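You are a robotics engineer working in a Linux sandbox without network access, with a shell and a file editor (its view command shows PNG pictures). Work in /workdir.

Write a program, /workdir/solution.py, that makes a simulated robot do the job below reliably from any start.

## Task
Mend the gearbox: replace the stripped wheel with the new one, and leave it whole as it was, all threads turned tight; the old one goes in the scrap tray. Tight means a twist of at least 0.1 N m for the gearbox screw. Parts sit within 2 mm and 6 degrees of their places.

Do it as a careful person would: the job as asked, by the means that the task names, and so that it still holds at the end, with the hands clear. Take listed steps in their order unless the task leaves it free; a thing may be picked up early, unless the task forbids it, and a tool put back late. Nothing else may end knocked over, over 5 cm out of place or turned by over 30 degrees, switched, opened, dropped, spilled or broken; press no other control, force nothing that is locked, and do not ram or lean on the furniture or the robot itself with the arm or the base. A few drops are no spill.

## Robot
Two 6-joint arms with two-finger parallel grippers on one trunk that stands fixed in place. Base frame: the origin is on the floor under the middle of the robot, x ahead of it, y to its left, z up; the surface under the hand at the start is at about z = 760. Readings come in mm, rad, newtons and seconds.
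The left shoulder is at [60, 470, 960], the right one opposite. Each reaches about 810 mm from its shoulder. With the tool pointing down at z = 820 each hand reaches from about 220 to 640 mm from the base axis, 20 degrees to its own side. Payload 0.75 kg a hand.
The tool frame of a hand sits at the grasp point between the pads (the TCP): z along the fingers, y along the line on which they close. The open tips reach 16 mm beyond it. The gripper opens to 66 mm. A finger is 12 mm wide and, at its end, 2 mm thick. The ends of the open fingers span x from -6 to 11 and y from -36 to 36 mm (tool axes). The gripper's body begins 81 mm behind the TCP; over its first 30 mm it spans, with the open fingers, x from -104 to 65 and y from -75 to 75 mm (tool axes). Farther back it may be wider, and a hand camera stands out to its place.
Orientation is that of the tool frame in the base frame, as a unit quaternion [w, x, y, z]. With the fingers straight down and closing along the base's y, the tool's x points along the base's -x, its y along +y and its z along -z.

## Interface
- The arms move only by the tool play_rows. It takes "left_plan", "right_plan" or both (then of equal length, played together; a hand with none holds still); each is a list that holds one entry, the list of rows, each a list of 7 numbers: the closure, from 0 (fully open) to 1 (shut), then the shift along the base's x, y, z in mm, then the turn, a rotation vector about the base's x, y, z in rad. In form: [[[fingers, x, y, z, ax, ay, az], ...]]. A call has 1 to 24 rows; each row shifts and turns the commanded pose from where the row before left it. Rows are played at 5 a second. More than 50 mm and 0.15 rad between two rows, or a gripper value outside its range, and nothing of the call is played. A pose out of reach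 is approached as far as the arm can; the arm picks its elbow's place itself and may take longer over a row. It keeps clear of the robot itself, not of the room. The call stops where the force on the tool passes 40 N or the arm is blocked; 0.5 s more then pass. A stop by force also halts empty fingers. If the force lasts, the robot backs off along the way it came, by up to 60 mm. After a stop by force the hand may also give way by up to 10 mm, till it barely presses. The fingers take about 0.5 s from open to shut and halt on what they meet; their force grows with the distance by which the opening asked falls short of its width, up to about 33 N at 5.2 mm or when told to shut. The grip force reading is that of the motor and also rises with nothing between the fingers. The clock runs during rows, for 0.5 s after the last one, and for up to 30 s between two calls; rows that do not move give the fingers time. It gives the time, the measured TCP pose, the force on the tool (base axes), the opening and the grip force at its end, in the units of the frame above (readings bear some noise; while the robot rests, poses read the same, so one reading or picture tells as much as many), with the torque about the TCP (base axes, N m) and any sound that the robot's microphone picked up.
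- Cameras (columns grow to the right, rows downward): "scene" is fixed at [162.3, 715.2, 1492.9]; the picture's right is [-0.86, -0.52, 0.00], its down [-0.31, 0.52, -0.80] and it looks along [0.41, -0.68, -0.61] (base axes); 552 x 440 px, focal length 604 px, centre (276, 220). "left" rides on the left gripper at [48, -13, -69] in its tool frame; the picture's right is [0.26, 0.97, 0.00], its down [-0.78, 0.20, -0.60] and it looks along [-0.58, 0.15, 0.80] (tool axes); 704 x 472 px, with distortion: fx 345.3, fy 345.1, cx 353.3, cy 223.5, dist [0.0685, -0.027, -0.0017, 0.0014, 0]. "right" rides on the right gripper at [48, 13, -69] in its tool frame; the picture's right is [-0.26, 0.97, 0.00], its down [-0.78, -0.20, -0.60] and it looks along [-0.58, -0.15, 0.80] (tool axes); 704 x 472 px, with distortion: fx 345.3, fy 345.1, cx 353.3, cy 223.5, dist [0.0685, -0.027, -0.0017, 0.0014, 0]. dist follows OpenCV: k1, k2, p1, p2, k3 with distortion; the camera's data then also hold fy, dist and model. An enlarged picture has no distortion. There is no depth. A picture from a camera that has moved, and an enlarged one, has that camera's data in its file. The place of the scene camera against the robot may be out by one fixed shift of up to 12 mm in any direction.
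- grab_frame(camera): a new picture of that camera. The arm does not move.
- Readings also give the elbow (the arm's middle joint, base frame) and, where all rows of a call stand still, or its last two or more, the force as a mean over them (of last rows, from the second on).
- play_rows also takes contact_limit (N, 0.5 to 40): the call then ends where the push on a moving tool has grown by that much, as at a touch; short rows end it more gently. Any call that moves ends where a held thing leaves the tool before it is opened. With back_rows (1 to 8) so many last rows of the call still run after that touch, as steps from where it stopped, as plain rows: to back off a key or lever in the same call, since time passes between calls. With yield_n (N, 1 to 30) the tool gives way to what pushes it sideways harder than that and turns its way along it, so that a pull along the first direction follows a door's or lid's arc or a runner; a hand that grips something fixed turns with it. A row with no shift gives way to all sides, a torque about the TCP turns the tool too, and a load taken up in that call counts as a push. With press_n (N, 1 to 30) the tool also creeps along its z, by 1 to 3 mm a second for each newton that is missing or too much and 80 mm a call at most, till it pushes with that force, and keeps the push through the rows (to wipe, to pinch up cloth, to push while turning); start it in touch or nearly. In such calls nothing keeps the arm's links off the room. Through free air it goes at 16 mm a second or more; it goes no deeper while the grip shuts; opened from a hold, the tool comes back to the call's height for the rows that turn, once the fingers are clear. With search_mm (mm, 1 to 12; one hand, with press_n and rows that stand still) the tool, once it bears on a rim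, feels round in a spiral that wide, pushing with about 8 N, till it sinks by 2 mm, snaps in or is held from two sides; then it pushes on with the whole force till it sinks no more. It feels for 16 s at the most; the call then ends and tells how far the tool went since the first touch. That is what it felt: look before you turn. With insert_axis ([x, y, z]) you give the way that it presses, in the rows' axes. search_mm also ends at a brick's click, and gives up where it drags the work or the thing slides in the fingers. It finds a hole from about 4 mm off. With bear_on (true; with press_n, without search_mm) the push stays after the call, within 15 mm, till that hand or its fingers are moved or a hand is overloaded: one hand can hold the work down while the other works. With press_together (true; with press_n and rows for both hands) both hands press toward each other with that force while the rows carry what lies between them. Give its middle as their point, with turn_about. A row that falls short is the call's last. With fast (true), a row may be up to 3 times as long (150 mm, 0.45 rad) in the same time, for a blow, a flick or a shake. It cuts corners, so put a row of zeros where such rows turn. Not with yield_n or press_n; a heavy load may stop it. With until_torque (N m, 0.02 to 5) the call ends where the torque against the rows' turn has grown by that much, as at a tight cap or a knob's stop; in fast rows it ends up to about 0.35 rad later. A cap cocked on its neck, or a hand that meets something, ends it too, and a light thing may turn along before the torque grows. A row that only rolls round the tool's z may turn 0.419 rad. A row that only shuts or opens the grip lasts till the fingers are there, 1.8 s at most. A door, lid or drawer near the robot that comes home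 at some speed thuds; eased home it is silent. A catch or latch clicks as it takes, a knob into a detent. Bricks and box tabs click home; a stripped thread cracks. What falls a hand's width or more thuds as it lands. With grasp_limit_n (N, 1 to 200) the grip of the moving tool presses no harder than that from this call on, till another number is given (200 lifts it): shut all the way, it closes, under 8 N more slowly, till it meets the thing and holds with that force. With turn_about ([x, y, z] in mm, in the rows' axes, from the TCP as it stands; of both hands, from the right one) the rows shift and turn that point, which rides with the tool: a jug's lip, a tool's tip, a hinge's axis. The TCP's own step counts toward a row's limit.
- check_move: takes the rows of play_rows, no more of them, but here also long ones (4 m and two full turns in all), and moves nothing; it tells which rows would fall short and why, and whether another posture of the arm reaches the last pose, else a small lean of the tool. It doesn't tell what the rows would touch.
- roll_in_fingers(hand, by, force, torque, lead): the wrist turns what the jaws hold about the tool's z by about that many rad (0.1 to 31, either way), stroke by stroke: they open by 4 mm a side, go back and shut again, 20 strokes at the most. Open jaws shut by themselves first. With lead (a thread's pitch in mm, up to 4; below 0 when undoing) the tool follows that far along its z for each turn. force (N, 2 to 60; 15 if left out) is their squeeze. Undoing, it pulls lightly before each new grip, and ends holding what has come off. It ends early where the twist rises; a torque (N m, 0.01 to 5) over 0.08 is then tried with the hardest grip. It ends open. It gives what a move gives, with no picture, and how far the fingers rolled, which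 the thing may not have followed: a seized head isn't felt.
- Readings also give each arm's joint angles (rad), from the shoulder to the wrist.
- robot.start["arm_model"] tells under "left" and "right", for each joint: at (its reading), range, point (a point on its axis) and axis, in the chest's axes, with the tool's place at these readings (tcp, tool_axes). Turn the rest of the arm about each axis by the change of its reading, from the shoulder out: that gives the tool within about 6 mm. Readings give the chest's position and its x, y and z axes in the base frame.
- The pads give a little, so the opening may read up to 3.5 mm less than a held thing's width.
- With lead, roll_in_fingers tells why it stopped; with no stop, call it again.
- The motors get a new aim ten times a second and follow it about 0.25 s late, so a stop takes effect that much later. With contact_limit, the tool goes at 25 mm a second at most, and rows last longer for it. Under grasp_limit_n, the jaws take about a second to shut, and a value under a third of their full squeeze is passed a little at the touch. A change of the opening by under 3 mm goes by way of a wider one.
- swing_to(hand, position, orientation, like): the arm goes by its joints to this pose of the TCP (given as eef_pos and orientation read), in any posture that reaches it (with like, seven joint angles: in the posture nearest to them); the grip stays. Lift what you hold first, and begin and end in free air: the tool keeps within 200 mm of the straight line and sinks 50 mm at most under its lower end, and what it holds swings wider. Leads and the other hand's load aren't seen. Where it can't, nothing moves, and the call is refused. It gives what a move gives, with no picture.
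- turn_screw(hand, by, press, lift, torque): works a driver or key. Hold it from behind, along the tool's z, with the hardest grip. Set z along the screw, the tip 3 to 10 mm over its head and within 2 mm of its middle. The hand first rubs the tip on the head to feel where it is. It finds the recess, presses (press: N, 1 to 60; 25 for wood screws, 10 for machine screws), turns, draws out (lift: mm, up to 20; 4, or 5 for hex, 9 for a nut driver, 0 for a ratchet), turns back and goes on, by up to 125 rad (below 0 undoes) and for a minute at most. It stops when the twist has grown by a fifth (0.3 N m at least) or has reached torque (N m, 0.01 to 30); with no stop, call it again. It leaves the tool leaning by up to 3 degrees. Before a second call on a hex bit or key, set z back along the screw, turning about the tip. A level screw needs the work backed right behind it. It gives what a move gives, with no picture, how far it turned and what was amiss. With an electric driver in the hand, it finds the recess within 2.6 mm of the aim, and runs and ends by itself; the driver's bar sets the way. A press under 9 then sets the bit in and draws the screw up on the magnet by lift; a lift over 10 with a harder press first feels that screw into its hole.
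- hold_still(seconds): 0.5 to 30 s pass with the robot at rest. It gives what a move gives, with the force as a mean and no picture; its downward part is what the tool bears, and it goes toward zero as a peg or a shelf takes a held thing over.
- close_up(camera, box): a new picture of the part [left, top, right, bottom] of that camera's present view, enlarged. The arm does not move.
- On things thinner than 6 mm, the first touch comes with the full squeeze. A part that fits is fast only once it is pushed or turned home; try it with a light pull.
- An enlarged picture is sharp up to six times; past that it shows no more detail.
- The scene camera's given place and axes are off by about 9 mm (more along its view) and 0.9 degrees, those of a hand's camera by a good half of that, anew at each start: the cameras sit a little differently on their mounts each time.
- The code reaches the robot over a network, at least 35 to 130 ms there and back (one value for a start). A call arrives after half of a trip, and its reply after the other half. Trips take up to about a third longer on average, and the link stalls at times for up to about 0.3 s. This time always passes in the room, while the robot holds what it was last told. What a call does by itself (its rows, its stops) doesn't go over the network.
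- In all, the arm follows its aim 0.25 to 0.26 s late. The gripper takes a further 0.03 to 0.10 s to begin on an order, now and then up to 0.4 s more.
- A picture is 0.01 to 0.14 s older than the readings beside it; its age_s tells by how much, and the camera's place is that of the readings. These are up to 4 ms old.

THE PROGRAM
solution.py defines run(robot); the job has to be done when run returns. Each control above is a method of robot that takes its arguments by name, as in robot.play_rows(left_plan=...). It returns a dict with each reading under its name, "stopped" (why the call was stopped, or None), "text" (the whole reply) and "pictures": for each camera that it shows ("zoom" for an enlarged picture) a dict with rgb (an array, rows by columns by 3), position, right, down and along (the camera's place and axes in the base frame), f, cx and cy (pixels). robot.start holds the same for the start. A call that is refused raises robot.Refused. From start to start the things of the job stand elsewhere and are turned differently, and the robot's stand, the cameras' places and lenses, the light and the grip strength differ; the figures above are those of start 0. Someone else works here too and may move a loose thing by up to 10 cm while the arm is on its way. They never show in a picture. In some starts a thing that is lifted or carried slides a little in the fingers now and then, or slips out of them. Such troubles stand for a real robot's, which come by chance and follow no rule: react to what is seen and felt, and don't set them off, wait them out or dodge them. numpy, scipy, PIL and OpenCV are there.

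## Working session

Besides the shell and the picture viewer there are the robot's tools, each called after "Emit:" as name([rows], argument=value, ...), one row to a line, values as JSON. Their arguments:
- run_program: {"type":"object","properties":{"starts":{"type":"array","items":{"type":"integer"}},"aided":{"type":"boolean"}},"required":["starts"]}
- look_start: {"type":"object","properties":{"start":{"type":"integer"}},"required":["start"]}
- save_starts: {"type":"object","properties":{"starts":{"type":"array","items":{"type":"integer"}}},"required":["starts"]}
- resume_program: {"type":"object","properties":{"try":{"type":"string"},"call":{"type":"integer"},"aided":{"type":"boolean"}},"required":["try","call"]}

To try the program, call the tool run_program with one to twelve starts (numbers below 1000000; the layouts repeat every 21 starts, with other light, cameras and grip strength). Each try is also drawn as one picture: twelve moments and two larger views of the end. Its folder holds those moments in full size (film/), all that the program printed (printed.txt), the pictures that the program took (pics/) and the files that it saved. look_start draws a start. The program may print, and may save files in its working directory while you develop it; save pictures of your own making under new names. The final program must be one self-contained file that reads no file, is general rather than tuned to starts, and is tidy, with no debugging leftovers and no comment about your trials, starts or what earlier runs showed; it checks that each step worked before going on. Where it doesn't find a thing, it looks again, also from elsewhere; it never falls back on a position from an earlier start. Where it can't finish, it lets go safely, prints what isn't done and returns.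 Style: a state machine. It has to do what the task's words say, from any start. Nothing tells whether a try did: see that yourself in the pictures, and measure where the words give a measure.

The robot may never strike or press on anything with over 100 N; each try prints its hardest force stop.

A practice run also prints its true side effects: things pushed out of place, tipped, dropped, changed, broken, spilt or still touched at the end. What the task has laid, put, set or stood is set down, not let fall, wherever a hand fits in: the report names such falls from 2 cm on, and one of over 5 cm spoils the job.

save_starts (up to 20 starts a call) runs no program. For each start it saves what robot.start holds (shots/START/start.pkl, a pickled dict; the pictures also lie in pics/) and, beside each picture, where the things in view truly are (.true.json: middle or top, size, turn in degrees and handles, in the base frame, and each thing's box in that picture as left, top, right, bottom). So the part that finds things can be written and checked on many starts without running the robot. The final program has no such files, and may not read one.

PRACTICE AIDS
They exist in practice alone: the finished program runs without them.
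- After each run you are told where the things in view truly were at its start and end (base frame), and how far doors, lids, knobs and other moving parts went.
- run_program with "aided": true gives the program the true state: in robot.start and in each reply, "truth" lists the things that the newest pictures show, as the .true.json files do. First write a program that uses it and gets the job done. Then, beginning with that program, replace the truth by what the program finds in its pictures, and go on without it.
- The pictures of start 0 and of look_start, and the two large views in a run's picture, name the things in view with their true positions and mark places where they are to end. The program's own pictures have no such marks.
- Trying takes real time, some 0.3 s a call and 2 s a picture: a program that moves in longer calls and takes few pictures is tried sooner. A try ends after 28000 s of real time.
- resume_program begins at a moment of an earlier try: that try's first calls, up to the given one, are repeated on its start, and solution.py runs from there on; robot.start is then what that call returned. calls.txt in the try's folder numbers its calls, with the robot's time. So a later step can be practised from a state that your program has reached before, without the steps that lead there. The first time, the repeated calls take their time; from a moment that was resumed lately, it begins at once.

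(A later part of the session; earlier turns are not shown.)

```bash
cd /workdir && cat src/f_job.py
```

```text
# ---------------------------------------------------------------- finding and moving the parts

BOARD_HEIGHT = 772.0
CARRY_HEIGHT = 76.0
ASKEW = 0.3  # rad of tilt from which a part is first laid flat
# Where each camera first looks at the board from: the point below the hand, its height, the hand's roll.
SURVEY = {"right": [((0, -70), 170, 0.0), ((10, -130), 150, 1.7), ((-10, -90), 140, -1.7), ((-20, -50), 115, 0.3)],
          "left": [((10, 70), 170, 0.0), ((20, 130), 150, -1.7), ((10, 90), 140, 1.7), ((10, 50), 115, -0.3)]}
SEARCH = [(20, 200), (110, 180), (-40, 110), (80, 300), (-60, 280), (90, 40), (0, 0),
          (-50, -120), (90, -140), (60, -270)]
LEVEL = [2, 2, .4, .02, .02, .1]
TILTED = [4, 4, 6, .2, .2, .1]
SLANTED = [3, 3, 5, .12, .12, .15]
SEATED = [.5, .5, 3, .03, .03, .03]
HELD = [3, .7, 3, .02, .1, .03]
SLID = [4, .7, 4, .05, .3, .1]


def aloft(pose):
    return raised(pose, CARRY_HEIGHT + 45 * np.sin(tilt_of(pose)) - pose[2, 3])


def propped(part, azimuth, angle):
    """The pose, from lying flat, of a part that is tipped on its rim along an azimuth."""
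    rim = np.sign(angle) * part.radius * heading(azimuth)
    return frame(rim, angle * np.cross(UP, heading(azimuth))) @ frame(-rim)


def discs(part, pose):
    return [(*carry(pose, (x, 0, 0))[:2], radius) for x, radius in part.footprint]


def recognised(view, part, fit, share=0.6):
    x, y = fit.pose[:2, 3]
    return (fit.share > share and fit.count > 0.3 * len(part.shape.points) and -160 < x < 185 and abs(y) < 420
            and view.colour(carry(fit.pose, part.face)) == part.colour)


def lying_flat(part, pose):
    """The pose made level, at the height at which the part can lie there."""
    point = pose[:3, 3] * [1, 1, 0]
    if part is TRAY or np.abs(point - TRAY_PLACE).max() < 45:
        height = TRAY_PLACE[2]
    elif norm(point) < 20:
        height = part.seat
    else:
        height = 0 if np.all(np.abs(point - BOARD_MIDDLE)[:2] < np.array(BOARD_SIZE) / 2) else -BOARD_THICKNESS
    return frame(point + UP * height, UP * yaw_of(pose))


def spot(view, part, guess, half):
    """The pose of a part in a view, sought in a square round a guess; None if it is not there."""
    def merit(fit):
        return fit.score - 10 * abs(np.sin(yaw_of(fit.pose) - yaw_of(guess)))

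    if part is TRAY:
        view = view.in_red()
    seeds = [guess] + [pose for _, pose in likely_places([view], part.shape, guess, half, 1, 3)]
    seeds = [lying_flat(part, seed) for seed in seeds]
    if not part.round:
        seeds = [seed @ frame(turn=UP * yaw) for seed in seeds for yaw in np.arange(12) * np.pi / 12]
    fits = sorted((Fit([view], part.shape, seed, LEVEL, reaches=(5, 3)) for seed in seeds), key=merit, reverse=True)
    level = [fit for fit in fits if recognised(view, part, fit)]
    if level and level[0].share > 0.8:
        return level[0].pose
    tilted = [Fit([view], part.shape, fit.guess, TILTED, starts=12, reaches=(10, 6)) for fit in fits[:3]]
    ranked = [(merit(fit) + 6, fit) for fit in level]
    ranked += [(merit(fit), fit) for fit in tilted if recognised(view, part, fit)]
    return max(ranked, key=lambda entry: entry[0])[1].pose if ranked else None


def spot_slanted(view, part, point, half, share):
    """The pose of a part that leans on something or lies on top of it."""
    yaws = [0.0] if part.round else np.arange(12) * np.pi / 12
    fit = max((Fit([view], part.shape, seed, SLANTED, starts=3, reaches=(10, 6))
               for seed in view.likely_slants(part, point, half)), key=lambda fit: fit.score)
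    fit = max((Fit([view], part.shape, fit.pose @ frame(turn=UP * yaw), SLANTED) for yaw in yaws),
              key=lambda fit: fit.score)
    return fit.pose if recognised(view, part, fit, share) else None


def hints(view, part, point, half):
    """Poses in which a view seems to show the part: on the board, on the table beside it, or askew."""
    for height in (0, -BOARD_THICKNESS):
        pose = spot(view, part, frame((*point[:2], height)), half)
        if pose is not None:
            yield pose
    pose = None if part is TRAY else spot_slanted(view, part, point, half, 0.55)
    if pose is not None:
        yield pose


class Bench:
    """Both arms, and what is known of where the parts are."""

    def __init__(self, robot):
        self.robot = robot
        self.arms = {name: Arm(robot, name) for name in ("right", "left")}
        self.at_work = None
        self.held = None
        self.gearbox = frame(turn=UP * EAR_BEARING)
        self.places = {part: self.seat(part) for part in (COVER, RING, OLD_WHEEL)}
        self.places[TRAY] = frame(TRAY_PLACE)
        self.taken = []  # discs on the board where something was in the way
        self.tried = []  # tool poses in which a part that lay badly was reached for

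    def seat(self, part):
        return raised(self.gearbox, part.seat)

    def use(self, arm):
        """Park the other arm, so that this one has the room."""
        if self.at_work not in (None, arm):
            self.at_work.travel(self.at_work.rest_pose())
        self.at_work = arm
        return arm

    def nearest_arm(self, *points):
        return min(self.arms.values(), key=lambda arm: max(arm.distance(point) for point in points))

    # -- looking

    def locate_kit(self, attempt):
        """Find the board, and teach each arm where it truly is. Each attempt looks from other places."""
        self.use(None)
        pictures = {}
        for arm in self.arms.values():
            arm.forget()
            if attempt:
                point = np.array([260 + 15 * attempt, arm.side * (230 - 15 * attempt), 1075])
                arm.travel(hand_pose(point, 0.2 * (-1) ** attempt), gap=FULL_GAP)
            pictures[arm] = [arm.picture() if attempt else arm.first_picture]
        views = {arm: arm.view_of(pictures[arm][0]) for arm in self.arms.values()}
        kit = find_board(views.values(), BOARD_HEIGHT)
        for arm, view in views.items():
            arm.rough_kit = kit
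            arm.sight_board(view)
            arm.swing_to(arm.joints_for(arm.rest_pose()))
        for arm in self.arms.values():
            self.use(arm)
            sightings = 0
            for point, height, roll in SURVEY[arm.name]:
                away = np.r_[point, 0] - arm.shoulder * [1, 1, 0]
                place = arm.shoulder * [1, 1, 0] + away * min(1, 545 / norm(away)) + UP * (height + 8 * attempt)
                arm.travel(hand_pose(place, bearing(away), roll=roll + 0.3 * np.sin(2 * attempt)), gap=FULL_GAP)
                pictures[arm].append(arm.picture())
                sightings += arm.sight_board(arm.view_of(pictures[arm][-1]))
            if sightings < 3 or not arm.sight_fingers(pictures[arm]):
                raise Trouble(f"the {arm.name} camera does not make out the board and the fingers")

    def look_at(self, arm, point, roll=0.0, distance=76):
        point = np.r_[point[:2], max(point[2], 30)]

        def outlook(lean):
            return [hand_pose(point, arm.azimuth(point), lean, roll, grip=(18 - 0.3 * distance, 0, distance))]

        self.use(arm).travel(*outlook(arm.least_lean(outlook)), gap=FULL_GAP)
        return arm.look()

    def look_for(self, arm, part, guess):
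        """A view of the place where the part should be, and its pose there or None."""
        if part is not COVER and norm(guess[:2, 3]) < 8:
            view = self.open_gearbox(arm)
            if self.is_seated(part, view):
                return view, self.seat(part)
        else:
            middle = carry(guess, UP * part.height / 2)
            roll = wrapped(bearing(-guess[:3, 2]) - arm.azimuth(middle)) * (tilt_of(guess) > ASKEW)
            view = self.look_at(arm, middle, np.clip(roll, -2.5, 2.5), distance=140 if part is TRAY else 76)
        flat = lying_flat(part, guess)
        if part is not TRAY and (tilt_of(guess) > ASKEW or guess[2, 3] > flat[2, 3] + 10):
            return view, spot_slanted(view, part, guess[:3, 3], 20, 0.62)
        return view, spot(view, part, guess, 25)

    def search(self, arm, part):
        """Looks where the part was last, round about there, and then from one lookout after the other."""
        last = self.places.get(part, frame((*SEARCH[0], 0)))
        if part in self.places:
            view, pose = self.look_for(arm, part, last)
            yield pose
            yield from (self.look_for(arm, part, hint)[1] for hint in hints(view, part, last[:3, 3], 130))
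        for roll in (0.0, 1.7, -1.7):
            for point in sorted(np.c_[SEARCH, np.zeros(len(SEARCH))], key=lambda point: norm(point - last[:3, 3])):
                view = self.look_at(self.nearest_arm(point), point, roll, distance=150)
                yield from (self.look_for(arm, part, hint)[1] for hint in hints(view, part, point, 160))

    def find(self, part, arm):
        """Where the part is now, as this arm sees it."""
        for pose in self.search(arm, part):
            if pose is not None:
                if part is COVER and pose[:3, 0] @ self.places[part][:3, 0] < 0:
                    pose = pose @ frame(turn=UP * np.pi)  # both ears look alike; it keeps the way round that it had
                self.places[part] = pose
                return pose
        raise Trouble(f"the {part.name} is nowhere to be seen")

    def open_gearbox(self, arm):
        """A view into the gearbox, which also tells how it stands in its cradle."""
        for roll in (0.0, 0.6, -0.6):
            view = self.look_at(arm, UP * 40, roll)
            fit = Fit([view], HOUSING, self.gearbox, [1.5, 1.5, .2, .003, .003, .02], starts=8)
            if fit.share > 0.48 and fit.count > 60:
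                self.gearbox = frame(fit.pose[:3, 3] * [1, 1, 0], UP * yaw_of(fit.pose))
                return view
        raise Trouble("the open gearbox is not to be made out")

    def is_seated(self, part, view):
        fit = Fit([view], part.shape, self.seat(part), SEATED, starts=4)
        return recognised(view, part, fit, 0.48) and norm(fit.step[:3]) < 1.8 and norm(fit.step[3:]) < 0.06

    def obstacles(self, part):
        """x, y and radius of what else takes up room on the board."""
        return np.array(FIXTURES + self.taken + [disc for other, pose in self.places.items() if other is not part
                                                 for disc in discs(other, pose)])

    def free_place(self, part, yaws):
        """A pose on the board, at one of these yaws, that leaves room round the part and is near the gearbox."""
        others = self.obstacles(part)

        def merit(pose):
            room = min((norm(others[:, :2] - (x, y), axis=1) - others[:, 2] - radius).min()
                       for x, y, radius in discs(part, pose))
            return min(room, 22) - 0.03 * norm(pose[:2, 3])

        rim = part.footprint[0][1]
        return max((frame((x, y, 0), UP * yaw) for yaw in yaws
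                    for x in np.arange(rim - 88, 115, 6) for y in np.arange(70, 298 - rim, 6)), key=merit)

    def tray_floor(self, yaw=0.0):
        return frame(self.places[TRAY][:3, 3], UP * yaw)

    def spare_place(self, part, yaw):
        return self.tray_floor(yaw) if part is OLD_WHEEL else self.free_place(part, [yaw])

    def hindrance(self, part):
        """The way toward what the part leans on or lies too near to for a plain grip; None if it lies well."""
        pose = self.places[part]
        if tilt_of(pose) > ASKEW:
            return -pose[:3, 2] * [1, 1, 0]
        if part is RING and norm(pose[:2, 3]) > 8:
            x, y, radius = min(self.obstacles(part), key=lambda disc: norm(disc[:2] - pose[:2, 3]) - disc[2])
            if norm((x, y) - pose[:2, 3]) < radius + 24:
                return (x, y, pose[2, 3]) - pose[:3, 3]
        return None

    # -- handling

    def rescues(self, arm, part, gap):
        """Ways to lay flat a part that lies askew or hemmed in: their merit, the grasp, and the pose to let go in."""
        source, fingers = self.places[part], finger_points(gap)
        toward = bearing(self.hindrance(part) @ source[:3, :3])
        for turn in (0, -0.5, 0.5, -1, 1):
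            place = self.spare_place(part, yaw_of(self.gearbox) + turn)
            for azimuth, lean in product(toward + np.arange(12) * np.pi / 6, np.radians(np.arange(-60, 61, 7.5))):
                if part.round:
                    place = frame(place[:3, 3], UP * (arm.azimuth(place[:3, 3]) - azimuth + turn))
                grasp = grasp_pose(UP * part.tips, azimuth, lean)
                target = place @ propped(part, azimuth, lean - np.clip(lean, -0.3, 0.55))
                palms = np.vstack([carry(pose @ grasp, PALM) for pose in (source, target)])
                headroom = min(clearance(palms), palms[:, 2].min() - 36)
                room = clearance(carry(source @ grasp, fingers))
                if headroom > 3 and room > -1.5:
                    failed = self.times_tried(source @ grasp)
                    awkward = 2 * abs(lean - 0.15) + abs(np.sin(azimuth - toward)) + 0.3 * abs(turn) + 2 * failed
                    yield 0.5 * min(headroom, 25) + 5 * min(room, 3) - 15 * awkward, arm, grasp, target

    def times_tried(self, tool):
        return sum(norm(step_between(tool, other) * [1, 1, 1, 60, 60, 60]) < 30 for other in self.tried)

    def best_move(self, part, source, moves):
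        """The arm, the grasp and the target of the best of these moves that is within reach."""
        for _, arm, grasp, target in sorted(moves, key=lambda move: -move[0]):
            if all(arm.reaches(pose @ grasp, bend=0.55) for pose in (source, target, aloft(source), aloft(target))):
                self.tried.append(source @ grasp)
                return arm, grasp, target
        raise Trouble(f"the {part.name} lies where no hand can take it")

    def salvage(self, arm, part):
        """Pick up a part that lies badly and lay it flat."""
        source, gap = self.places[part], part.width + (8 if part is RING else 14)
        arm, grasp, target = self.best_move(part, source, self.rescues(arm, part, gap))
        self.pick(arm, part, source, source @ grasp, gap, within=(4, 3, 1.8))
        self.lay_down(target)

    def find_ready(self, part, arm):
        """Find a part so that it can be taken; one that lies badly is first laid flat."""
        for _ in range(3):
            pose = self.find(part, arm)
            if self.hindrance(part) is None:
                return pose
            self.salvage(arm, part)
        raise Trouble(f"the {part.name} does not come to lie flat")

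    def take(self, arm, part, target, azimuth):
        """Pick a part up where it was just seen, such that at the target the fingers lean along the azimuth."""
        def grasp(lean):
            return grasp_pose(UP * part.tips, azimuth - yaw_of(target), lean)

        source = self.places[part]
        if part.round:
            source = source @ frame(turn=UP * (arm.azimuth(source[:3, 3]) - azimuth + yaw_of(target) - yaw_of(source)))
        stations = (source, target, aloft(source), aloft(target))
        lean = arm.least_lean(lambda lean: [pose @ grasp(lean) for pose in stations])
        self.pick(arm, part, source, source @ grasp(lean), part.width + 14, within=(2, 2.5, 1.4))

    def pick(self, arm, part, pose, tool, gap, within):
        rise = part.height - part.tips + 10
        self.use(arm).travel(raised(tool, rise + 8), gap=gap)
        arm.come_down(tool, rise, within)
        arm.set_gap(0)
        if not part.fills(arm.gap):
            raise Trouble(f"the fingers missed the {part.name}")
        in_hand = inv(arm.tool) @ pose
        in_hand[1, 3] = (inv(tool) @ pose)[1, 3]
        self.held = (part, in_hand)
        self.lift()

    def lift(self):
        arm, (part, in_hand) = self.at_work, self.held
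        rise = (aloft(arm.tool @ in_hand) - arm.tool @ in_hand)[2, 3]
        if rise > 0:
            arm.glide(*[raised(arm.tool, z) for z in np.linspace(0, rise, int(rise / 15) + 2)[1:]])
        self.check_grip()

    def check_grip(self):
        part = self.held[0]
        if not part.fills(self.at_work.gap):
            raise Trouble(f"the {part.name} has left the fingers")

    def check_hold(self):
        """Make sure that the part is still in the fingers, and see how it sits there."""
        arm, (part, in_hand) = self.at_work, self.held
        self.check_grip()
        if part is SCREW:  # the fingers hide it
            return True
        view = arm.look_closely(carry(arm.tool, TIP), 280) if part is RING else arm.view_of(arm.picture())
        for spread, starts in ((HELD, 12), (SLID, 60)):
            fit = Fit([view], part.shape, arm.tool @ in_hand, spread, pivot=arm.tool @ frame((3, 0, 13)),
                      starts=starts, reaches=(16, 10, 6))
            if fit.share > 0.6:
                self.held = (part, inv(arm.tool) @ fit.pose)
                return True
        return False

    def carry_to(self, target):
        arm, (part, in_hand) = self.at_work, self.held
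        if part is SCREW:
            return arm.travel(aloft(target) @ inv(in_hand))
        start = aloft(arm.tool @ in_hand)
        way = step_between(start, aloft(target))
        count = int(max(norm(way[:3]) / 45, norm(way[3:]) / 0.3)) + 1
        arm.swing_to(arm.joints)
        arm.glide(*[stepped(start, way * k / count) @ inv(in_hand) for k in range(1, count + 1)], learn=0.6)

    def lay_down(self, target):
        """Carry the held part to a free place, and let go once it rests there."""
        arm, part = self.at_work, self.held[0]
        self.carry_to(target)
        self.check_hold()
        tool = target @ inv(self.held[1])
        arm.come_down(raised(tool, 10), 16, within=(3, 3, 3.5))
        if self.lower(tool, 10) > 5.5:
            self.taken.append((*target[:2, 3], 20))
            raise Trouble(f"something is in the way of the {part.name}")
        self.release()

    def insert(self, target):
        """Carry the held part over the gearbox, bring it down to its seat and let go."""
        arm, part = self.at_work, self.held[0]
        self.carry_to(target)
        for nudge in [np.zeros(3)] * 2 + [1.3 * heading(k * TURN / 3) * (part is not RING) for k in range(3)]:
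            if not self.check_hold():
                raise Trouble(f"the {part.name} sits badly in the fingers")
            tool = frame(nudge) @ target @ inv(self.held[1])
            arm.come_down(raised(tool, part.entry + 5), 16, within=(1.2, 1.0, 2.5))
            if part is RING:
                # Pressed, the thin ring would cock: it is set over the shaft's tip and slides the last few mm.
                on_tip = raised(tool, part.entry - 2)
                arm.go([arm.edge_to(on_tip)])
                if arm.miss(on_tip)[2] < -2:
                    arm.go([arm.edge_to(on_tip, press=1)])
                if arm.is_at(on_tip, within=(1.7, 1.4, 2.5)):
                    return self.release()
            elif self.lower(tool, part.entry + 5) < min(4.5, part.entry / 2):
                return self.release()
            self.lift()
        raise Trouble(f"the {part.name} does not go down to its place")

    def lower(self, tool, height):
        """Go down to a pose in steps and press lightly; tells how far above it the hand has come to a halt."""
        arm = self.at_work
        for z in np.linspace(height, -3, int((height + 3) / 9) + 2)[1:]:
            step = raised(tool, max(z, 0))
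            arm.go([arm.edge_to(step, press=max(-z, 0))])
            if arm.miss(step)[2] < -5:
                break
        return -arm.miss(tool)[2]

    def release(self):
        arm, (part, in_hand) = self.at_work, self.held
        self.places[part], self.held = arm.tool @ in_hand, None
        arm.set_gap(part.width + 12)
        arm.glide(raised(arm.tool, part.height - part.tips + 20))

    def let_go(self):
        """Set down what is held, free the fingers and lift them clear."""
        arm = self.at_work
        for way in (self.set_aside, self.set_down):
            if self.held is not None and self.held[0].fills(arm.gap):
                try:
                    way(arm, *self.held)
                except (Trouble, self.robot.Refused) as trouble:
                    print(f"setting down: {trouble}")
        if self.held is not None:
            part, in_hand = self.held
            self.places[part], self.held = lying_flat(part, arm.tool @ in_hand), None
        if arm is not None:
            arm.trace([min(max(arm.gap + 5, 14), FULL_GAP), arm.nudged(arm.joints, UP * 30)])

    def set_aside(self, arm, part, in_hand):
        self.lift()
        self.lay_down(self.spare_place(part, yaw_of(arm.tool @ in_hand)))

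    def set_down(self, arm, part, in_hand):
        height = (arm.tool @ in_hand)[2, 3]
        self.lower(raised(arm.tool, -height), height)
        self.release()
```

```bash
cd /workdir && cat src/g_strays.py src/h_states.py; cat dev_stray.py; cat dv.sh
```

```text
# ---------------------------------------------------------------- a screw that a falling cover has knocked out

LYING, TOPPLING = 1.3, 2.05  # tilts of a screw on its side, and of one that falls on its side when let go
SCREW_MIDDLE, SCREW_GRIP, SCREW_GAP = 7.4 * UP, 11.7 * UP, 19.0
SCREW_LOOKOUTS = np.array([(45, 65, 0), (-50, -60, 0), (-65, 20, 0), (-40, 110, 0), (30, 140, 0), (-40, 190, 0),
                           (110, 30, 0), (-40, -140, 0)], float)
SPARE_SPOTS = np.array([(-62, -88, 0), (-65, 45, 0), (20, 105, 0), (85, 70, 0)], float)
# Tubes as in the skyline: the cover, its ears between their clips, the blocks of the cradle, the board's posts.
COVERED = [(0, 0, 0, 46, 43), (0, 0, 0, 41, 52), (0, 0, 0, 14, 69), (31.5, 45, 0, 12, 42.5), (-31.5, -45, 0, 12, 42.5),
           (-54, -5, 0, 10, 9), (-9.5, 53, 0, 10, 9), (-45, -130, 0, 8, 15), (105, 120, 0, 9, 12)]


def resting(point, tilt, toward):
    """The pose of a screw that rests at a point, its head tipped toward a bearing about its own y axis."""
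    pose = frame(turn=UP * toward) @ frame(turn=(0, tilt, 0)) @ frame(-SCREW_MIDDLE)
    return frame(point - UP * carry(pose, SCREW.shape.points)[:, 2].min()) @ pose


def spot_screw(views, point, half, tilts):
    """The pose of a screw that rests at one of these tilts in a level square round a point; None if there is none."""
    guesses = [resting(point, tilt, toward) for tilt in tilts
               for toward in (np.arange(12) * np.pi / 6 if 0 < tilt < np.pi else [0])]
    seeds = [seed for guess in guesses for _, seed in likely_places(views, SCREW.shape, guess, half, 0.5, 2)]
    fit = max((Fit(views, SCREW.shape, seed, [2, 2, 2, .2, .2, .01], pivot=seed @ frame(SCREW_GRIP), reaches=(10, 7, 5))
               for seed in seeds), key=lambda fit: fit.score)
    return fit.pose if fit.share > 0.55 and fit.count > 100 else None


class Stray:
    """Looks whether a screw stands in its ear of the closed gearbox, and if not, finds it and puts it back."""

    def __init__(self, bench, screw):
        self.bench, self.screw = bench, screw
        self.tubes = np.vstack([SKYLINE, COVERED, (*bench.places[NEW_WHEEL][:2, 3], 0, 37, NEW_WHEEL.height)])

    def look_round(self, arm, point, width):
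        """Enlarged views of a place from three sides, all facing the gearbox."""
        views = []
        for roll in np.clip(wrapped(bearing(-point) - arm.azimuth(point)), -1.5, 1.5) + np.array([-1, 0, 1]):
            self.bench.look_at(arm, point, roll, distance=100)
            views.append(arm.look_closely(point, width))
        return views

    def stands_in_ear(self, views):
        ear = Fit(views, EAR, frame(self.screw.place), [2.5, 2.5, .01, .01, .01, .01], starts=12).pose
        self.screw.place = ear[:3, 3] * [1, 1, 0]
        return max(likely_places(views, HEAD, frame(self.screw.place + UP * top), 1.5, 0.15)[0][0]
                   for top in HEAD_TOP + np.arange(0, THREAD + 1.5, 0.7)) > 0.3

    def find(self, views, last):
        """The screw's pose: on the ear that these views show, or else on the board."""
        pose = spot_screw(views, self.screw.place + UP * (EAR_TOP - 2), 14, (0, 0.6, 1.15))
        for point in [last] + sorted(SCREW_LOOKOUTS, key=lambda point: norm(point - last)):
            if pose is not None:
                return pose
            views = self.look_round(self.bench.nearest_arm(point), point, 260)
            pose = spot_screw(views, point, 45, (0, LYING, np.pi))
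        raise Trouble("a screw is nowhere to be seen")

    def room(self, tool):
        """How much room the hand has at a pose, as a merit; None if it has none."""
        fingers, palm = carry(tool, finger_points(SCREW_GAP)), carry(tool, PALM)
        room, headroom = clearance(fingers, self.tubes), min(clearance(palm, self.tubes), palm[:, 2].min() - 8)
        if room > 0 and headroom > 8 and fingers[:, 2].min() > -1:
            return 2 * min(room, 4) + 0.3 * min(headroom, 40) - 20 * (1 + tool[2, 2])
        return None

    def targets(self, arm, tilts):
        """Poses to take the screw to, each with its merit: upright in its ear, or else to a better place."""
        for tilt, toward in product(tilts, np.arange(12) * np.pi / 6):
            if tilt is None:
                yield 100, frame(self.screw.place + UP * SCREW.seat, UP * toward)
                continue
            for spot in SPARE_SPOTS:
                if clearance(spot[None], self.tubes) > 18:
                    away = norm(spot - self.screw.place) + arm.distance(spot)
                    yield 50 - 30 * np.cos(toward - arm.azimuth(spot)) - 0.1 * away, resting(spot + UP, tilt, toward)

    def moves(self, source):
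        """Ways to take the screw and bring it on. Only a grip across its head can set it upright."""
        tilt, toward = tilt_of(source), bearing(source[:3, 2])
        for arm, azimuth, lean in product(self.bench.arms.values(), np.arange(12) * np.pi / 6, np.arange(-8, 9) / 10):
            across = abs(np.sin(tilt) * np.sin(azimuth)) < 0.2
            point = carry(source, SCREW_GRIP if across else SCREW_MIDDLE) + UP * (not across)
            tool = hand_pose(point, toward + azimuth, lean, grip=(4, 0, TIP_Z - 2.2))
            room, grasp = self.room(tool), inv(source) @ tool
            if room is None or not arm.reaches(tool, bend=0.55):
                continue
            room -= 30 * self.bench.times_tried(tool) + 10 * abs(np.sin(2 * azimuth)) * (not across)
            yaws = bearing(grasp[:3, 1]) + np.array([-1, 1]) * np.pi / 2 if across else [bearing(-source[2, :3])]
            tilts = [LYING] if not across else [None, LYING] if tilt < TOPPLING else [TOPPLING, np.pi]
            for (merit, target), yaw in product(self.targets(arm, tilts), yaws):
                target = target @ frame(turn=-UP * yaw)
                room_there = self.room(target @ grasp)
                if room_there is not None:
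                    yield merit + room + room_there - 40 * (tilt_of(target) > 3), arm, grasp, target

    def put_back(self):
        bench, last = self.bench, self.screw.place * 1.3
        self.screw.angle = None
        for _ in range(6):
            views = self.look_round(self.screw.arm, self.screw.place + UP * EAR_TOP, 150)
            if self.stands_in_ear(views):
                return
            source = self.find(views, last)
            arm, grasp, target = bench.best_move(SCREW, source, self.moves(source))
            bench.pick(arm, SCREW, source, source @ grasp, SCREW_GAP, within=(2, 2, 1.5))
            if tilt_of(target) < 0.1:
                bench.insert(target)
            else:
                bench.lay_down(target)
                last = target[:3, 3] * [1, 1, 0]
        raise Trouble("a screw does not stay in its ear")


# ---------------------------------------------------------------- the state machine

class State(Enum):
    LOCATE = "find the gearbox"
    UNDO_SCREWS = "undo the screws"
    COVER_OFF = "take off the cover"
    RING_OFF = "take off the thrust ring"
    SCRAP_WHEEL = "put the stripped wheel in the scrap tray"
    WHEEL_ON = "fit the new wheel"
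    RING_ON = "fit the thrust ring"
    COVER_ON = "fit the cover"
    DO_UP_SCREWS = "turn the screws tight"
    CLEAR = "take the hands away"
    DONE = "done"


TRIES = 7


class Job:
    """Each state does its step, checks it and names the next; after a Trouble it is entered afresh."""

    def __init__(self, robot):
        self.bench = Bench(robot)
        self.left, self.right = self.bench.arms["left"], self.bench.arms["right"]
        self.state = State.LOCATE
        self.failures = Counter()
        self.screws, self.undone, self.tight = [], set(), set()

    def run(self):
        while self.state is not State.DONE:
            try:
                self.state = self.step()
            except (Trouble, self.bench.robot.Refused) as trouble:
                print(f"{self.state.value}: {trouble}")
                self.failures[self.state] += 1
                self.bench.let_go()
                if self.failures[self.state] == TRIES:
                    return self.give_up()
        print("The gearbox is mended.")

    def step(self):
        return getattr(self, self.state.name.lower())()

    def give_up(self):
        states = list(State)
        print("Not done: " + "; ".join(state.value for state in states[states.index(self.state):-1]))
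        try:
            self.bench.use(None)
        except (Trouble, self.bench.robot.Refused) as trouble:
            print(f"{State.CLEAR.value}: {trouble}")

    def locate(self):
        bench = self.bench
        bench.locate_kit(self.failures[State.LOCATE])
        cover = bench.find(COVER, self.left)
        yaw = EAR_BEARING + wrapped(2 * (yaw_of(cover) - EAR_BEARING)) / 2
        bench.gearbox = frame(cover[:3, 3] * [1, 1, 0], UP * yaw)
        places = carry(bench.gearbox, [(EAR_RADIUS, 0, 0), (-EAR_RADIUS, 0, 0)])
        self.screws = [Screw(bench.nearest_arm(place), place) for place in places]
        return State.UNDO_SCREWS

    def undo_screws(self):
        for screw in sorted(self.screws, key=lambda screw: screw.arm is self.left):
            if screw not in self.undone:
                self.bench.use(screw.arm)
                screw.undo()
                self.undone.add(screw)
        return State.COVER_OFF

    def take_off(self, part):
        bench, arm = self.bench, self.left
        if norm(bench.find_ready(part, arm)[:2, 3]) < 70:
            yaw = yaw_of(bench.gearbox)
            place = bench.free_place(part, yaw + np.array([0.0, 0.4, 0.8]))
            bench.take(arm, part, place, arm.azimuth(np.zeros(3)) + yaw_of(place) - yaw)
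            bench.lay_down(place)
            if norm(bench.find(part, arm)[:2, 3]) < 70:
                raise Trouble(f"the {part.name} is still on the gearbox")

    def cover_off(self):
        bench = self.bench
        bench.find(NEW_WHEEL, self.left)
        if self.failures[State.COVER_OFF] and norm(bench.find(COVER, self.left)[:3, 3] - UP * COVER.seat) < 6:
            # A cover that falls back may knock its screws out of the ears, or into their threads.
            for screw in self.screws:
                Stray(bench, screw).put_back()
                bench.use(screw.arm)
                screw.undo()
        self.take_off(COVER)
        return State.RING_OFF

    def ring_off(self):
        self.take_off(RING)
        return State.SCRAP_WHEEL

    def scrap_wheel(self):
        bench, arm = self.bench, self.right
        bench.find(TRAY, arm)
        bench.find_ready(OLD_WHEEL, arm)
        bench.take(arm, OLD_WHEEL, bench.tray_floor(), np.pi / 2)
        bench.lay_down(bench.tray_floor())
        wheel, tray = bench.find(OLD_WHEEL, arm), bench.find(TRAY, arm)
        if np.abs(carry(inv(tray), wheel[:3, 3])).max() > 18 or tilt_of(wheel) > 0.15:
            raise Trouble("the stripped wheel does not lie in the tray")
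        return State.WHEEL_ON

    def fit(self, part):
        bench, arm = self.bench, self.left
        if not self.is_seated(part):
            bench.find_ready(part, arm)
            bench.take(arm, part, bench.seat(part), arm.azimuth(np.zeros(3)))
            bench.insert(bench.seat(part))
            if not self.is_seated(part):
                raise Trouble(f"the {part.name} does not sit in its place")

    def is_seated(self, part):
        bench = self.bench
        if part is COVER and norm(bench.places[COVER][:2, 3]) < 20:
            return bench.is_seated(part, bench.look_at(self.left, UP * 50))
        return bench.is_seated(part, bench.open_gearbox(self.left))

    def wheel_on(self):
        self.fit(NEW_WHEEL)
        return State.RING_ON

    def ring_on(self):
        self.fit(RING)
        return State.COVER_ON

    def cover_on(self):
        self.fit(COVER)
        return State.DO_UP_SCREWS

    def do_up_screws(self):
        for screw in sorted(self.screws, key=lambda screw: screw.arm is self.right):
            if screw not in self.tight:
                if any(self.failures[state] for state in (State.COVER_OFF, State.COVER_ON, State.DO_UP_SCREWS)):
                    Stray(self.bench, screw).put_back()
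                self.bench.use(screw.arm)
                screw.run_in()
                screw.tighten()
                self.tight.add(screw)
        return State.CLEAR

    def clear(self):
        self.bench.use(None)
        return State.DONE


def run(robot):
    Job(robot).run()
import sys,os,pickle; sys.path.insert(0,'/workdir')
import harness, numpy as np
from lib import *
from harness import say, keep, truth
from builtins import print
POINTS={157:('052_start157',304),150:('052_start150',286),155:('052_start155',267),148:('052_start148',262),149:('052_start149',252)}
@harness.guarded
def run(robot):
    n=int(os.getcwd().split('start')[-1])
    job=harness.begin(robot,*POINTS[n]); b=job.bench; harness.MAX_LOOKS=999
    b.find(NEW_WHEEL,job.left)
    for s in job.screws:
        for k in range(3):
            try:
                Stray(b,s).put_back(); say('BACK',truth('screw')); break
            except (Trouble,robot.Refused) as t: say(t); b.let_go()
#!/bin/bash
# dv.sh run_start pattern-to-drop
cut -c1-${W:-175} /workdir/runs/$1/dev.txt | grep -v 'board .* True' | grep -Ev "${2:-zzzz}"
```

```bash
cd /workdir && W=190 ./dv.sh 053_start157 | tail -120; ls runs/053_start157 | head -80; cat harness.py
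```

```text
[307 530]   spot new wheel 160 (125.2,214.3,0.0 y-0.1 t0.2) n112 s0.93 dev0.3 light T(125,214,0 y177 t0) 0.4s
[310 534]   spot new wheel 25 (125.5,213.3,-0.2 y0.1 t0.1) n110 s0.92 dev0.5 light T(125,214,0 y177 t0) 0.3s
[323 546]   in ear False (32.5,43.4,0.0) moved (0.0,0.2,0.0) n154 s0.80 dev0.4 votes 0.22 top 46.8 T(30,59,7 y105 t0) T(-48,-54,7 y-42 t0)
[323 546]   screw? (32.5,43.4,40.5) False (40.9,32.9,47.7) t6 dir 140 n158 s0.45 dev0.6 score -24 T(30,59,7 y105 t0) T(-48,-54,7 y-42 t0) 17s
[335 574]   screw? (42.2,56.2,0.0) True (30.0,59.6,8.9) t1 dir -75 n216 s0.63 dev0.8 score 18 T(30,59,7 y105 t0) T(-48,-54,7 y-42 t0) 23s
[335 574] the screw lies where no hand can take it
[348 610]   in ear False (32.5,43.4,0.0) moved (0.0,-0.0,0.0) n148 s0.77 dev0.5 votes 0.22 top 46.8 T(30,59,7 y105 t0) T(-48,-54,7 y-42 t0)
[348 610]   screw? (32.5,43.4,40.5) False (42.1,33.2,45.0) t72 dir -138 n229 s0.52 dev1.3 score -12 T(30,59,7 y105 t0) T(-48,-54,7 y-42 t0) 16s
[360 638]   screw? (42.2,56.5,0.0) True (30.1,59.2,8.5) t1 dir -75 n219 s0.63 dev0.6 score 17 T(30,59,7 y105 t0) T(-48,-54,7 y-42 t0) 22s
[360 638] the screw lies where no hand can take it
[373 674]   in ear False (32.5,43.2,0.0) moved (-0.0,-0.2,0.0) n128 s0.67 dev0.3 votes 0.22 top 46.8 T(30,59,7 y105 t0) T(-48,-54,7 y-42 t0)
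[373 674]   screw? (32.5,43.2,40.5) False (29.6,34.2,47.7) t68 dir -127 n230 s0.52 dev1.2 score -19 T(30,59,7 y105 t0) T(-48,-54,7 y-42 t0) 15s
[385 701]   screw? (42.3,56.4,0.0) True (29.9,59.2,9.1) t2 dir 132 n233 s0.68 dev0.9 score 22 T(30,59,7 y105 t0) T(-48,-54,7 y-42 t0) 24s
[385 701]   move screw left lean 23 roll -1.2 -> lean 21 roll -2.1 (32.5,43.2,38.0 y-71.7 t0.0) 2s
[385 701]   pick screw (30.1,59.0,1.7 y-0.0 t1.7) lean 22.9 rel 21 room 3.1 59.5
[388 732] STOP play_rows: stopped in row 5 (left hand): the force on the tool passed its limit at 42 N (the readings are from after the stop); the commanded pose is now the measured one
[388 732] the left arm was stopped: stopped in row 5 (left hand): the force on the tool passed its limit at 42 N (the readings are from after the stop); the commanded pose is now the measure
[402 746]   in ear False (-30.5,-46.1,0.0) moved (-1.1,1.0,0.0) n163 s0.85 dev0.7 votes 0.22 top 46.8 T(-48,-54,7 y-42 t0)
[402 746]   screw? (-30.5,-46.1,40.5) False (-21.6,-39.8,43.7) t74 dir 58 n194 s0.44 dev1.6 score -22 T(-48,-54,7 y-42 t0) 15s
[414 774]   screw? (-38.2,-61.2,0.0) True (-47.5,-53.4,7.5) t4 dir 156 n259 s0.78 dev0.4 score 36 T(-48,-54,7 y-42 t0) 27s
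[414 774]   move screw right lean 23 roll 0.6 -> lean 21 roll 0.6 (-30.5,-46.1,38.0 y-5.5 t0.0) 4s
[414 774]   pick screw (-47.0,-53.6,0.1 y0.1 t4.4) lean 22.9 rel 21 room 5.3 50.2
[420 819]    down x2 miss (-0.3,1.2,0.6) lead (0.6,-4.7,-0.8,0.9,-3.8,-2.8) F [-0.7, -1.8, 2.4] bend 1.15
[422 822]   picked gap 9.6 F [1.4, 0.8, -5.3]
[425 825]   hold screw gap 9.6 (-30.3,-45.8,83.9) t0 T(-31,-46,84 y-47 t9)
[426 827]    down x1 miss (-0.5,0.5,1.8) lead (1.4,-3.9,-3.2,-0.6,0.5,-2.3) F [1.6, 0.4, 3.3] bend 0.96
[428 829]   lowered 0.1 (-30.8,-45.4,38.1 y-5.4 t0.3) F [-7.3, -10.4, 4.0] gap 9.7
[428 829]   release screw (-30.8,-45.4,38.1 y-5.4 t0.3)
[445 849]   in ear True (-31.3,-45.2,-0.0) moved (-0.8,0.8,-0.0) n122 s0.64 dev0.6 votes 0.56 top 52.4 T(-31,-46,46 y-45 t0)
[445 849] BACK T(-31,-46,46 y-45 t0)
[445 849] END t 849 cpu 193
calls.txt
dev.txt
film.png
first.pkl
k0307_spot.pkl
k0310_spot.pkl
k0323_round0.pkl
k0323_round1.pkl
k0323_round2.pkl
k0335_round0.pkl
k0335_round1.pkl
k0335_round2.pkl
k0348_round0.pkl
k0348_round1.pkl
k0348_round2.pkl
k0360_round0.pkl
k0360_round1.pkl
k0360_round2.pkl
k0373_round0.pkl
k0373_round1.pkl
k0373_round2.pkl
k0385_round0.pkl
k0385_round1.pkl
k0385_round2.pkl
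k0402_round0.pkl
k0402_round1.pkl
k0402_round2.pkl
k0414_round0.pkl
k0414_round1.pkl
k0414_round2.pkl
k0445_round0.pkl
k0445_round1.pkl
k0445_round2.pkl
log.pkl
printed.txt
solution.py
states.pkl
v0307_spot.jpg
v0310_spot.jpg
v0323_screw.jpg
v0335_screw.jpg
v0348_screw.jpg
v0360_screw.jpg
v0373_screw.jpg
v0385_screw.jpg
v0402_screw.jpg
v0414_screw.jpg
import sys,pickle,time,os,traceback,copyreg,functools
sys.path.insert(0,'/workdir')
import numpy as np, cv2, lib, viz
from lib import *
def part_by_name(n): return {p.name:p for p in (COVER,RING,OLD_WHEEL,NEW_WHEEL,TRAY,SCREW)}[n]
copyreg.pickle(Part,lambda p:(part_by_name,(p.name,)))
LOG=open('dev.txt','w',buffering=1) if os.path.basename(os.getcwd())!='workdir' else sys.stdout
def log(*a): print(f'[{SPY.n} {SPY.t:.0f}]',*a,file=LOG)
def say(*a): log(*a); print(f'[{SPY.n}]',*a,flush=True)
lib.print=say
class Spy:
    def __init__(s,robot,n=0):
        s._r=robot; s.start=robot.start; s.Refused=robot.Refused; s.n=n; s.t=0; s.log=[]; s.last=None; s.truth=None; s.origin=None
        s.see(robot.start)
    def see(s,r):
        if r.get('truth'):
            s.truth=r['truth']
            for t in s.truth:
                if t['name']=='gearbox kit board': s.origin=np.array([t['centre'][0]-40,t['centre'][1]+20,772])
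    def __getattr__(s,name):
        f=getattr(s._r,name)
        def call(**k):
            try: r=f(**k)
            except s.Refused as e: log('REFUSED',name,e); raise
            s.n+=1; s.t=r.get('time_s',s.t); s.last=r; s.see(r)
            if r.get('stopped'): log(f'STOP {name}:',r['stopped'])
            text=' / '.join(l for l in r['text'].split('\n') if not l.startswith(('left_','right_','chest','time_s','left joints','right joints','truth')))
            if any(w in text for w in('out of reach','sound','heard','thud','click','crack')): log(f'{name}:',text[:300])
            s.log.append((s.n,name,k,{a:b for a,b in r.items() if a not in('pictures','truth')}))
            return r
        return call
def show(v,items=(),tag=''):
    cv2.imwrite(f'v{SPY.n:04d}_{tag}.jpg',viz.draw(v,items,f'{SPY.n} {tag}'),[1,88])
def keep(v,tag,**extra):
    d=dict(v.__dict__); d['rgb']=v.rgb.astype(np.uint8); d.pop('gray'); d.pop('fit',None); d.pop('picture',None); d['hidden']=np.packbits(v.hidden); d.update(extra)
    pickle.dump(d,open(f'k{SPY.n:04d}_{tag}.pkl','wb'))
NAMES={'screw':'gearbox screw','cover':'gearbox cover','thrust ring':'brass thrust ring','stripped wheel':'stripped wheel','new wheel':'wheel','scrap tray':'scrap tray'}
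def truth(name):
    return ' '.join('T(%d,%d,%d y%d t%d)'%(*(np.array(t['centre'][:2])-SPY.origin[:2]),t['centre'][2]-772 if name=='screw' else t['foot_top_z'][name=='gearbox screw']-772,t['yaw'],t['tilt']) for t in SPY.truth or [] if t['name']==NAMES.get(name,name) and SPY.origin is not None and 'centre' in t)
def P(pose): return 'None' if pose is None else '(%.1f,%.1f,%.1f y%.1f t%.1f)'%(*pose[:3,3],np.degrees(yaw_of(pose)),np.degrees(tilt_of(pose)))
def V(v): return '('+','.join('%.1f'%x for x in v)+')'
def patch(owner,name):
    f=getattr(owner,name)
    def deco(g):
        setattr(owner,name,lambda *a,**k:g(f,*a,**k))
    return deco
FITS=[]
@patch(Fit,'__init__')
def _(f,s,*a,**k): f(s,*a,**k); FITS.append(s); del FITS[:-80]
def fit_of(pose):
    return next((x for x in FITS[::-1] if x.pose is pose),None)
def F(x): return '' if x is None else f'n{x.count} s{x.share:.2f} dev{norm(x.deviation):.1f}'
def tint(v,part,pose): return v.colour(carry(pose,part.face))
@patch(Arm,'sight_board')
def _(f,s,v):
    before=s.true_camera(s.joints,s.errors); ok=f(s,v); x=FITS[-1]
    tip=lambda c:carry(c@inv(s.mount(s.errors)),(4,0,16)); seen=inv(x.pose)@before
    log(f'   board {s.name} {ok} {F(x)} innov',V(tip(seen)-tip(before)),'resid',V(tip(seen)-tip(s.true_camera(s.joints,s.errors))))
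    if JOB.state is State.LOCATE or not ok: show(v,[(BOARD,np.eye(4) if ok else x.pose)],'board')
    return ok
@patch(Arm,'sight_fingers')
def _(f,s,p):
    e=s.errors.copy(); ok=f(s,p); log('   fingers',s.name,ok,F(FITS[-1]),'change',V(s.errors[6:9]-e[6:9]),V((s.errors[9:12]-e[9:12])*1e3),'off',V(s.errors[:6]*1e3)); return ok
@patch(lib,'spot')
def _(f,v,part,guess,half):
    t=time.process_time(); pose=f(v,part,guess,half); log('  spot',part.name,half,P(pose),F(fit_of(pose)),tint(v,part,pose) if pose is not None else '',truth(part.name),'%.1fs'%(time.process_time()-t))
    show(v,[(part.shape,guess if pose is None else pose)],'spot'); keep(v,'spot',guess=guess,half=half,part=part.name); return pose
@patch(lib,'spot_slanted')
def _(f,v,part,point,half,share):
    t=time.process_time(); pose=f(v,part,point,half,share); x=fit_of(pose) or FITS[-1]; log('  slant',part.name,half,pose is not None,P(x.pose),'dir %.0f'%np.degrees(bearing(x.pose[:3,2])),F(x),tint(v,part,x.pose),truth(part.name),'%.1fs'%(time.process_time()-t))
    show(v,[(part.shape,x.pose)],'slant'); keep(v,'spot',guess=frame(point),half=half,part=part.name); return pose
@patch(Bench,'open_gearbox')
def _(f,s,arm):
    v=f(s,arm); log('  housing',P(s.gearbox),F(FITS[-1])); return v
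@patch(Bench,'is_seated')
def _(f,s,part,v):
    ok=f(s,part,v); x=FITS[-1]; log('  seated',part.name,ok,P(x.pose),F(x),tint(v,part,x.pose),truth(part.name)); show(v,[(part.shape,x.pose)],'seated'); keep(v,'seated',guess=s.seat(part),part=part.name); return ok
@patch(Bench,'check_hold')
def _(f,s):
    part,before=s.held; r=f(s); x=FITS[-1]
    if part is SCREW: SPY.grab_frame(camera=s.at_work.name); log('  hold screw gap',s.at_work.gap,V(carry(s.at_work.tool@before,SCREW_MIDDLE)),'t%.0f'%np.degrees(tilt_of(s.at_work.tool@before)),truth('screw')); return r
    log('  hold',part.name,r,'gap',s.at_work.gap,P(x.pose),F(x),'step',V(x.step*[1,1,1,57,57,57]),truth(part.name)); show(x.views[0],[(part.shape,x.pose)],'hold'); keep(x.views[0],'hold',guess=x.guess,pivot=x.pivot,part=part.name); return r
@patch(Bench,'pick')
def _(f,s,arm,part,pose,tool,gap,within):
    log('  pick',part.name,P(pose),'lean %.1f'%np.degrees(np.pi-tilt_of(tool)),'rel %.0f'%np.degrees(np.pi-tilt_of(inv(pose)@tool)),'room %.1f %.1f'%(clearance(carry(tool,finger_points(gap))),clearance(carry(tool,PALM)))); f(s,arm,part,pose,tool,gap,within); log('  picked gap',arm.gap,'F',arm.reply[arm.name+'_wrist_force'])
@patch(Bench,'lower')
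def _(f,s,tool,h):
    r=f(s,tool,h); a=s.at_work; log('  lowered %.1f'%r,P(a.tool@s.held[1]),'F',a.reply[a.name+'_wrist_force'],'gap',a.gap); return r
@patch(Bench,'release')
def _(f,s):
    a=s.at_work; log('  release',s.held[0].name,P(a.tool@s.held[1])); f(s)
@patch(Arm,'come_down')
def _(f,s,tool,*a,**k):
    n=SPY.n
    try: r=f(s,tool,*a,**k); return r
    finally: SPY.n-n==1 and s.gap<26 and s.gap>20 and JOB.bench.held is None or log('   down x%d'%(SPY.n-n),'miss',V(s.miss(tool)),'lead',V((s.lead-USUAL_LEAD)[1]*1e3),'F',s.reply[s.name+'_wrist_force'],'bend %.2f'%s.joints[2])
@patch(Screw,'__init__')
def _(f,s,arm,place):
    f(s,arm,place); log('  screw',V(place),arm.name,'dist %.0f'%arm.distance(place),'lean %.0f'%np.degrees(s.lean),'span',V(s.span(7)),V(s.span(-.95)))
@patch(Screw,'sight_head')
def _(f,s):
    v,p=f(s); log('   head',V(p-s.place)); show(v,[(HEAD,frame(p))],'head'); return v,p
@patch(Screw,'rise')
def _(f,s):
    r=f(s); log('  rise %.2f'%r,'top %.2f'%(s.top),V(s.place),truth('gearbox screw')); return r
@patch(Screw,'stroke')
def _(f,s,last,*pace):
    first=s.angle; n=len(SPY.log); r=f(s,last,*pace); h=s.arm.name; a,b=SPY.log[-2][3],SPY.log[-1][3]
    log('  stroke %.2f..%.2f'%(first,last),*pace,r,'gap',a[h+'_finger_gap'],b[h+'_finger_gap'],'grip',b[h+'_gripper_force'],'end',V(s.arm.miss(s.pose(last,0))),'F',b[h+'_wrist_force'],'M',b[h+'_torque'][2]); return r
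@patch(Screw,'grip')
def _(f,s):
    n=SPY.n; a=s.arm
    try: f(s)
    finally: log('   land x%d'%(SPY.n-n-2),'miss',V(a.miss(s.pose(s.angle,0))),'shift',V((a.lead-USUAL_LEAD)[1,1:3]*1e3),'F',a.reply[a.name+'_wrist_force'],'gap',a.gap,'bend %.2f'%a.joints[2])
LAST={}
@patch(Screw,'hover')
def _(f,s,a):
    r=f(s,a)
    if id(s) in LAST: log('  ncc %.2f'%cv2.matchTemplate(LAST[id(s)],r[4:-4,4:-4],cv2.TM_CCOEFF_NORMED).max(),V(s.place),truth('gearbox screw'))
    LAST[id(s)]=r; return r
STOP_AT=None; MAX_FAIL=7
class Halt(Exception): pass
@patch(Job,'step')
def _(f,s):
    LOOKS[0]=0; _state(); log('=====',s.state.name); print(f'{s.state.value[:0]}{list(State).index(s.state)}@{SPY.n}',end=' ')
    if s.state is STOP_AT or sum(s.failures.values())>=MAX_FAIL: raise Halt
    return f(s)
JOB=None
def _state():
    job=JOB
    if job is None or SPY.n in SPY.states: return
    b=job.bench; r=b.robot; b.robot=None; old={}
    for n,a in b.arms.items(): a.robot=None; old[n]=a.reply,a.first_picture; a.first_picture=None; a.reply={k:v for k,v in a.reply.items() if k not in('pictures','truth')}
    try: SPY.states[SPY.n]=pickle.dumps(job)
    finally:
        b.robot=r
        for n,a in b.arms.items(): a.robot=r; a.reply,a.first_picture=old[n]
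for _n in('swing_to','picture'):
    @patch(Arm,_n)
    def _(f,s,*a,**k): _state(); return f(s,*a,**k)
def begin(robot,run=None,n=None):
    global SPY,JOB
    if run is None:
        SPY=Spy(robot); SPY.states={}; JOB=Job(SPY)
    else:
        first,origin=pickle.load(open(f'/workdir/runs/{run}/first.pkl','rb'))
        states={k:v for k,v in pickle.load(open(f'/workdir/runs/{run}/states.pkl','rb')).items() if k<=n}; job=pickle.loads(states.pop(n))
        SPY=Spy(robot,n); SPY.states=states; job.bench.robot=SPY; SPY.origin=origin; job.bench.__dict__.setdefault('tried',[])
        for a in job.bench.arms.values():
            a.robot=SPY; a.first_picture=first[a.name]
            if a.name+'_eef_pos' in robot.start: a.take(robot.start)
        JOB=job
    pickle.dump(({n:a.first_picture for n,a in JOB.bench.arms.items()},SPY.origin),open('first.pkl','wb'))
    return JOB
def end():
    _state(); pickle.dump(SPY.states,open('states.pkl','wb')); pickle.dump(SPY.log,open('log.pkl','wb')); say('END t %.0f cpu %.0f'%(SPY.t,time.process_time()))
def guarded(f):
    def run(robot):
        try: f(robot)
        except Halt: pass
        except Exception: traceback.print_exc(file=sys.stdout); traceback.print_exc(file=LOG)
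        finally: end()
    return run
LOOKS=[0]
@patch(Bench,'find')
def _(f,s,*a): LOOKS[0]=0; return f(s,*a)
@patch(Bench,'look_at')
def _(f,s,*a,**k):
    LOOKS[0]+=1
    if LOOKS[0]>MAX_LOOKS: say('too many looks'); raise Halt
    return f(s,*a,**k)
MAX_LOOKS=99
DROPS={}
@patch(Bench,'carry_to')
def _(f,s,target):
    part,in_hand=s.held; plan=DROPS.get(part.name)
    if plan:
        share=plan.pop(0)
        if share is not None:
            a=s.at_work; start=aloft(a.tool@in_hand); mid=stepped(start,step_between(start,aloft(target))*share)
            f(s,mid); log('  DROP',part.name,P(a.tool@in_hand)); print('drop',part.name,V((a.tool@in_hand)[:3,3]),end=' ')
            a.set_gap(part.width+8); SPY.hold_still(seconds=1); a.set_gap(0); s.check_grip()
    return f(s,target)
@patch(Stray,'look_round')
def _(f,s,arm,point,width):
    vs=f(s,arm,point,width)
    for i,v in enumerate(vs): keep(v,f'round{i}',point=point,width=width,ear=s.screw.place,truth=[(np.array(t['centre'])-SPY.origin,t['yaw'],t['tilt']) for t in SPY.truth or [] if t['name']=='gearbox screw'])
    return vs
@patch(Stray,'stands_in_ear')
def _(f,s,vs):
    old=lib.likely_places; got=[]; lib.likely_places=lambda *a:(got.append(old(*a)),got[-1])[1]; before=s.screw.place
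    try: r=f(s,vs)
    finally: lib.likely_places=old
    b=max((g[0] for g in got),key=lambda g:g[0]); log('  in ear',r,V(s.screw.place),'moved',V(s.screw.place-before),F(FITS[-1]),'votes %.2f top %.1f'%(b[0],b[1][2,3]),truth('screw')); return r
@patch(lib,'spot_screw')
def _(f,vs,point,half,tilts):
    FITS.clear(); t=time.process_time(); pose=f(vs,point,half,tilts); x=fit_of(pose) or max(FITS,key=lambda x:x.score)
    log('  screw?',V(point),pose is not None,V(carry(x.pose,SCREW_MIDDLE)),'t%.0f dir %.0f'%(np.degrees(tilt_of(x.pose)),np.degrees(bearing(x.pose[:3,2]))),F(x),'score %.0f'%x.score,truth('screw'),'%.0fs'%(time.process_time()-t))
    cv2.imwrite(f'v{SPY.n:04d}_screw.jpg',np.hstack([cv2.resize(viz.draw(v,[(SCREW.shape,x.pose)],str(SPY.n)),(704,472)) for v in vs]),[1,88]); return pose
@patch(Bench,'best_move')
def _(f,s,part,source,moves):
    t=time.process_time(); arm,g,target=f(s,part,source,moves); log('  move',part.name,arm.name,'lean %.0f roll %.1f -> lean %.0f roll %.1f'%(np.degrees(np.pi-tilt_of(source@g)),arm.joints_for(source@g)[5],np.degrees(np.pi-tilt_of(target@g)),arm.joints_for(target@g)[5]),P(target),'%.0fs'%(time.process_time()-t)); return arm,g,target
```

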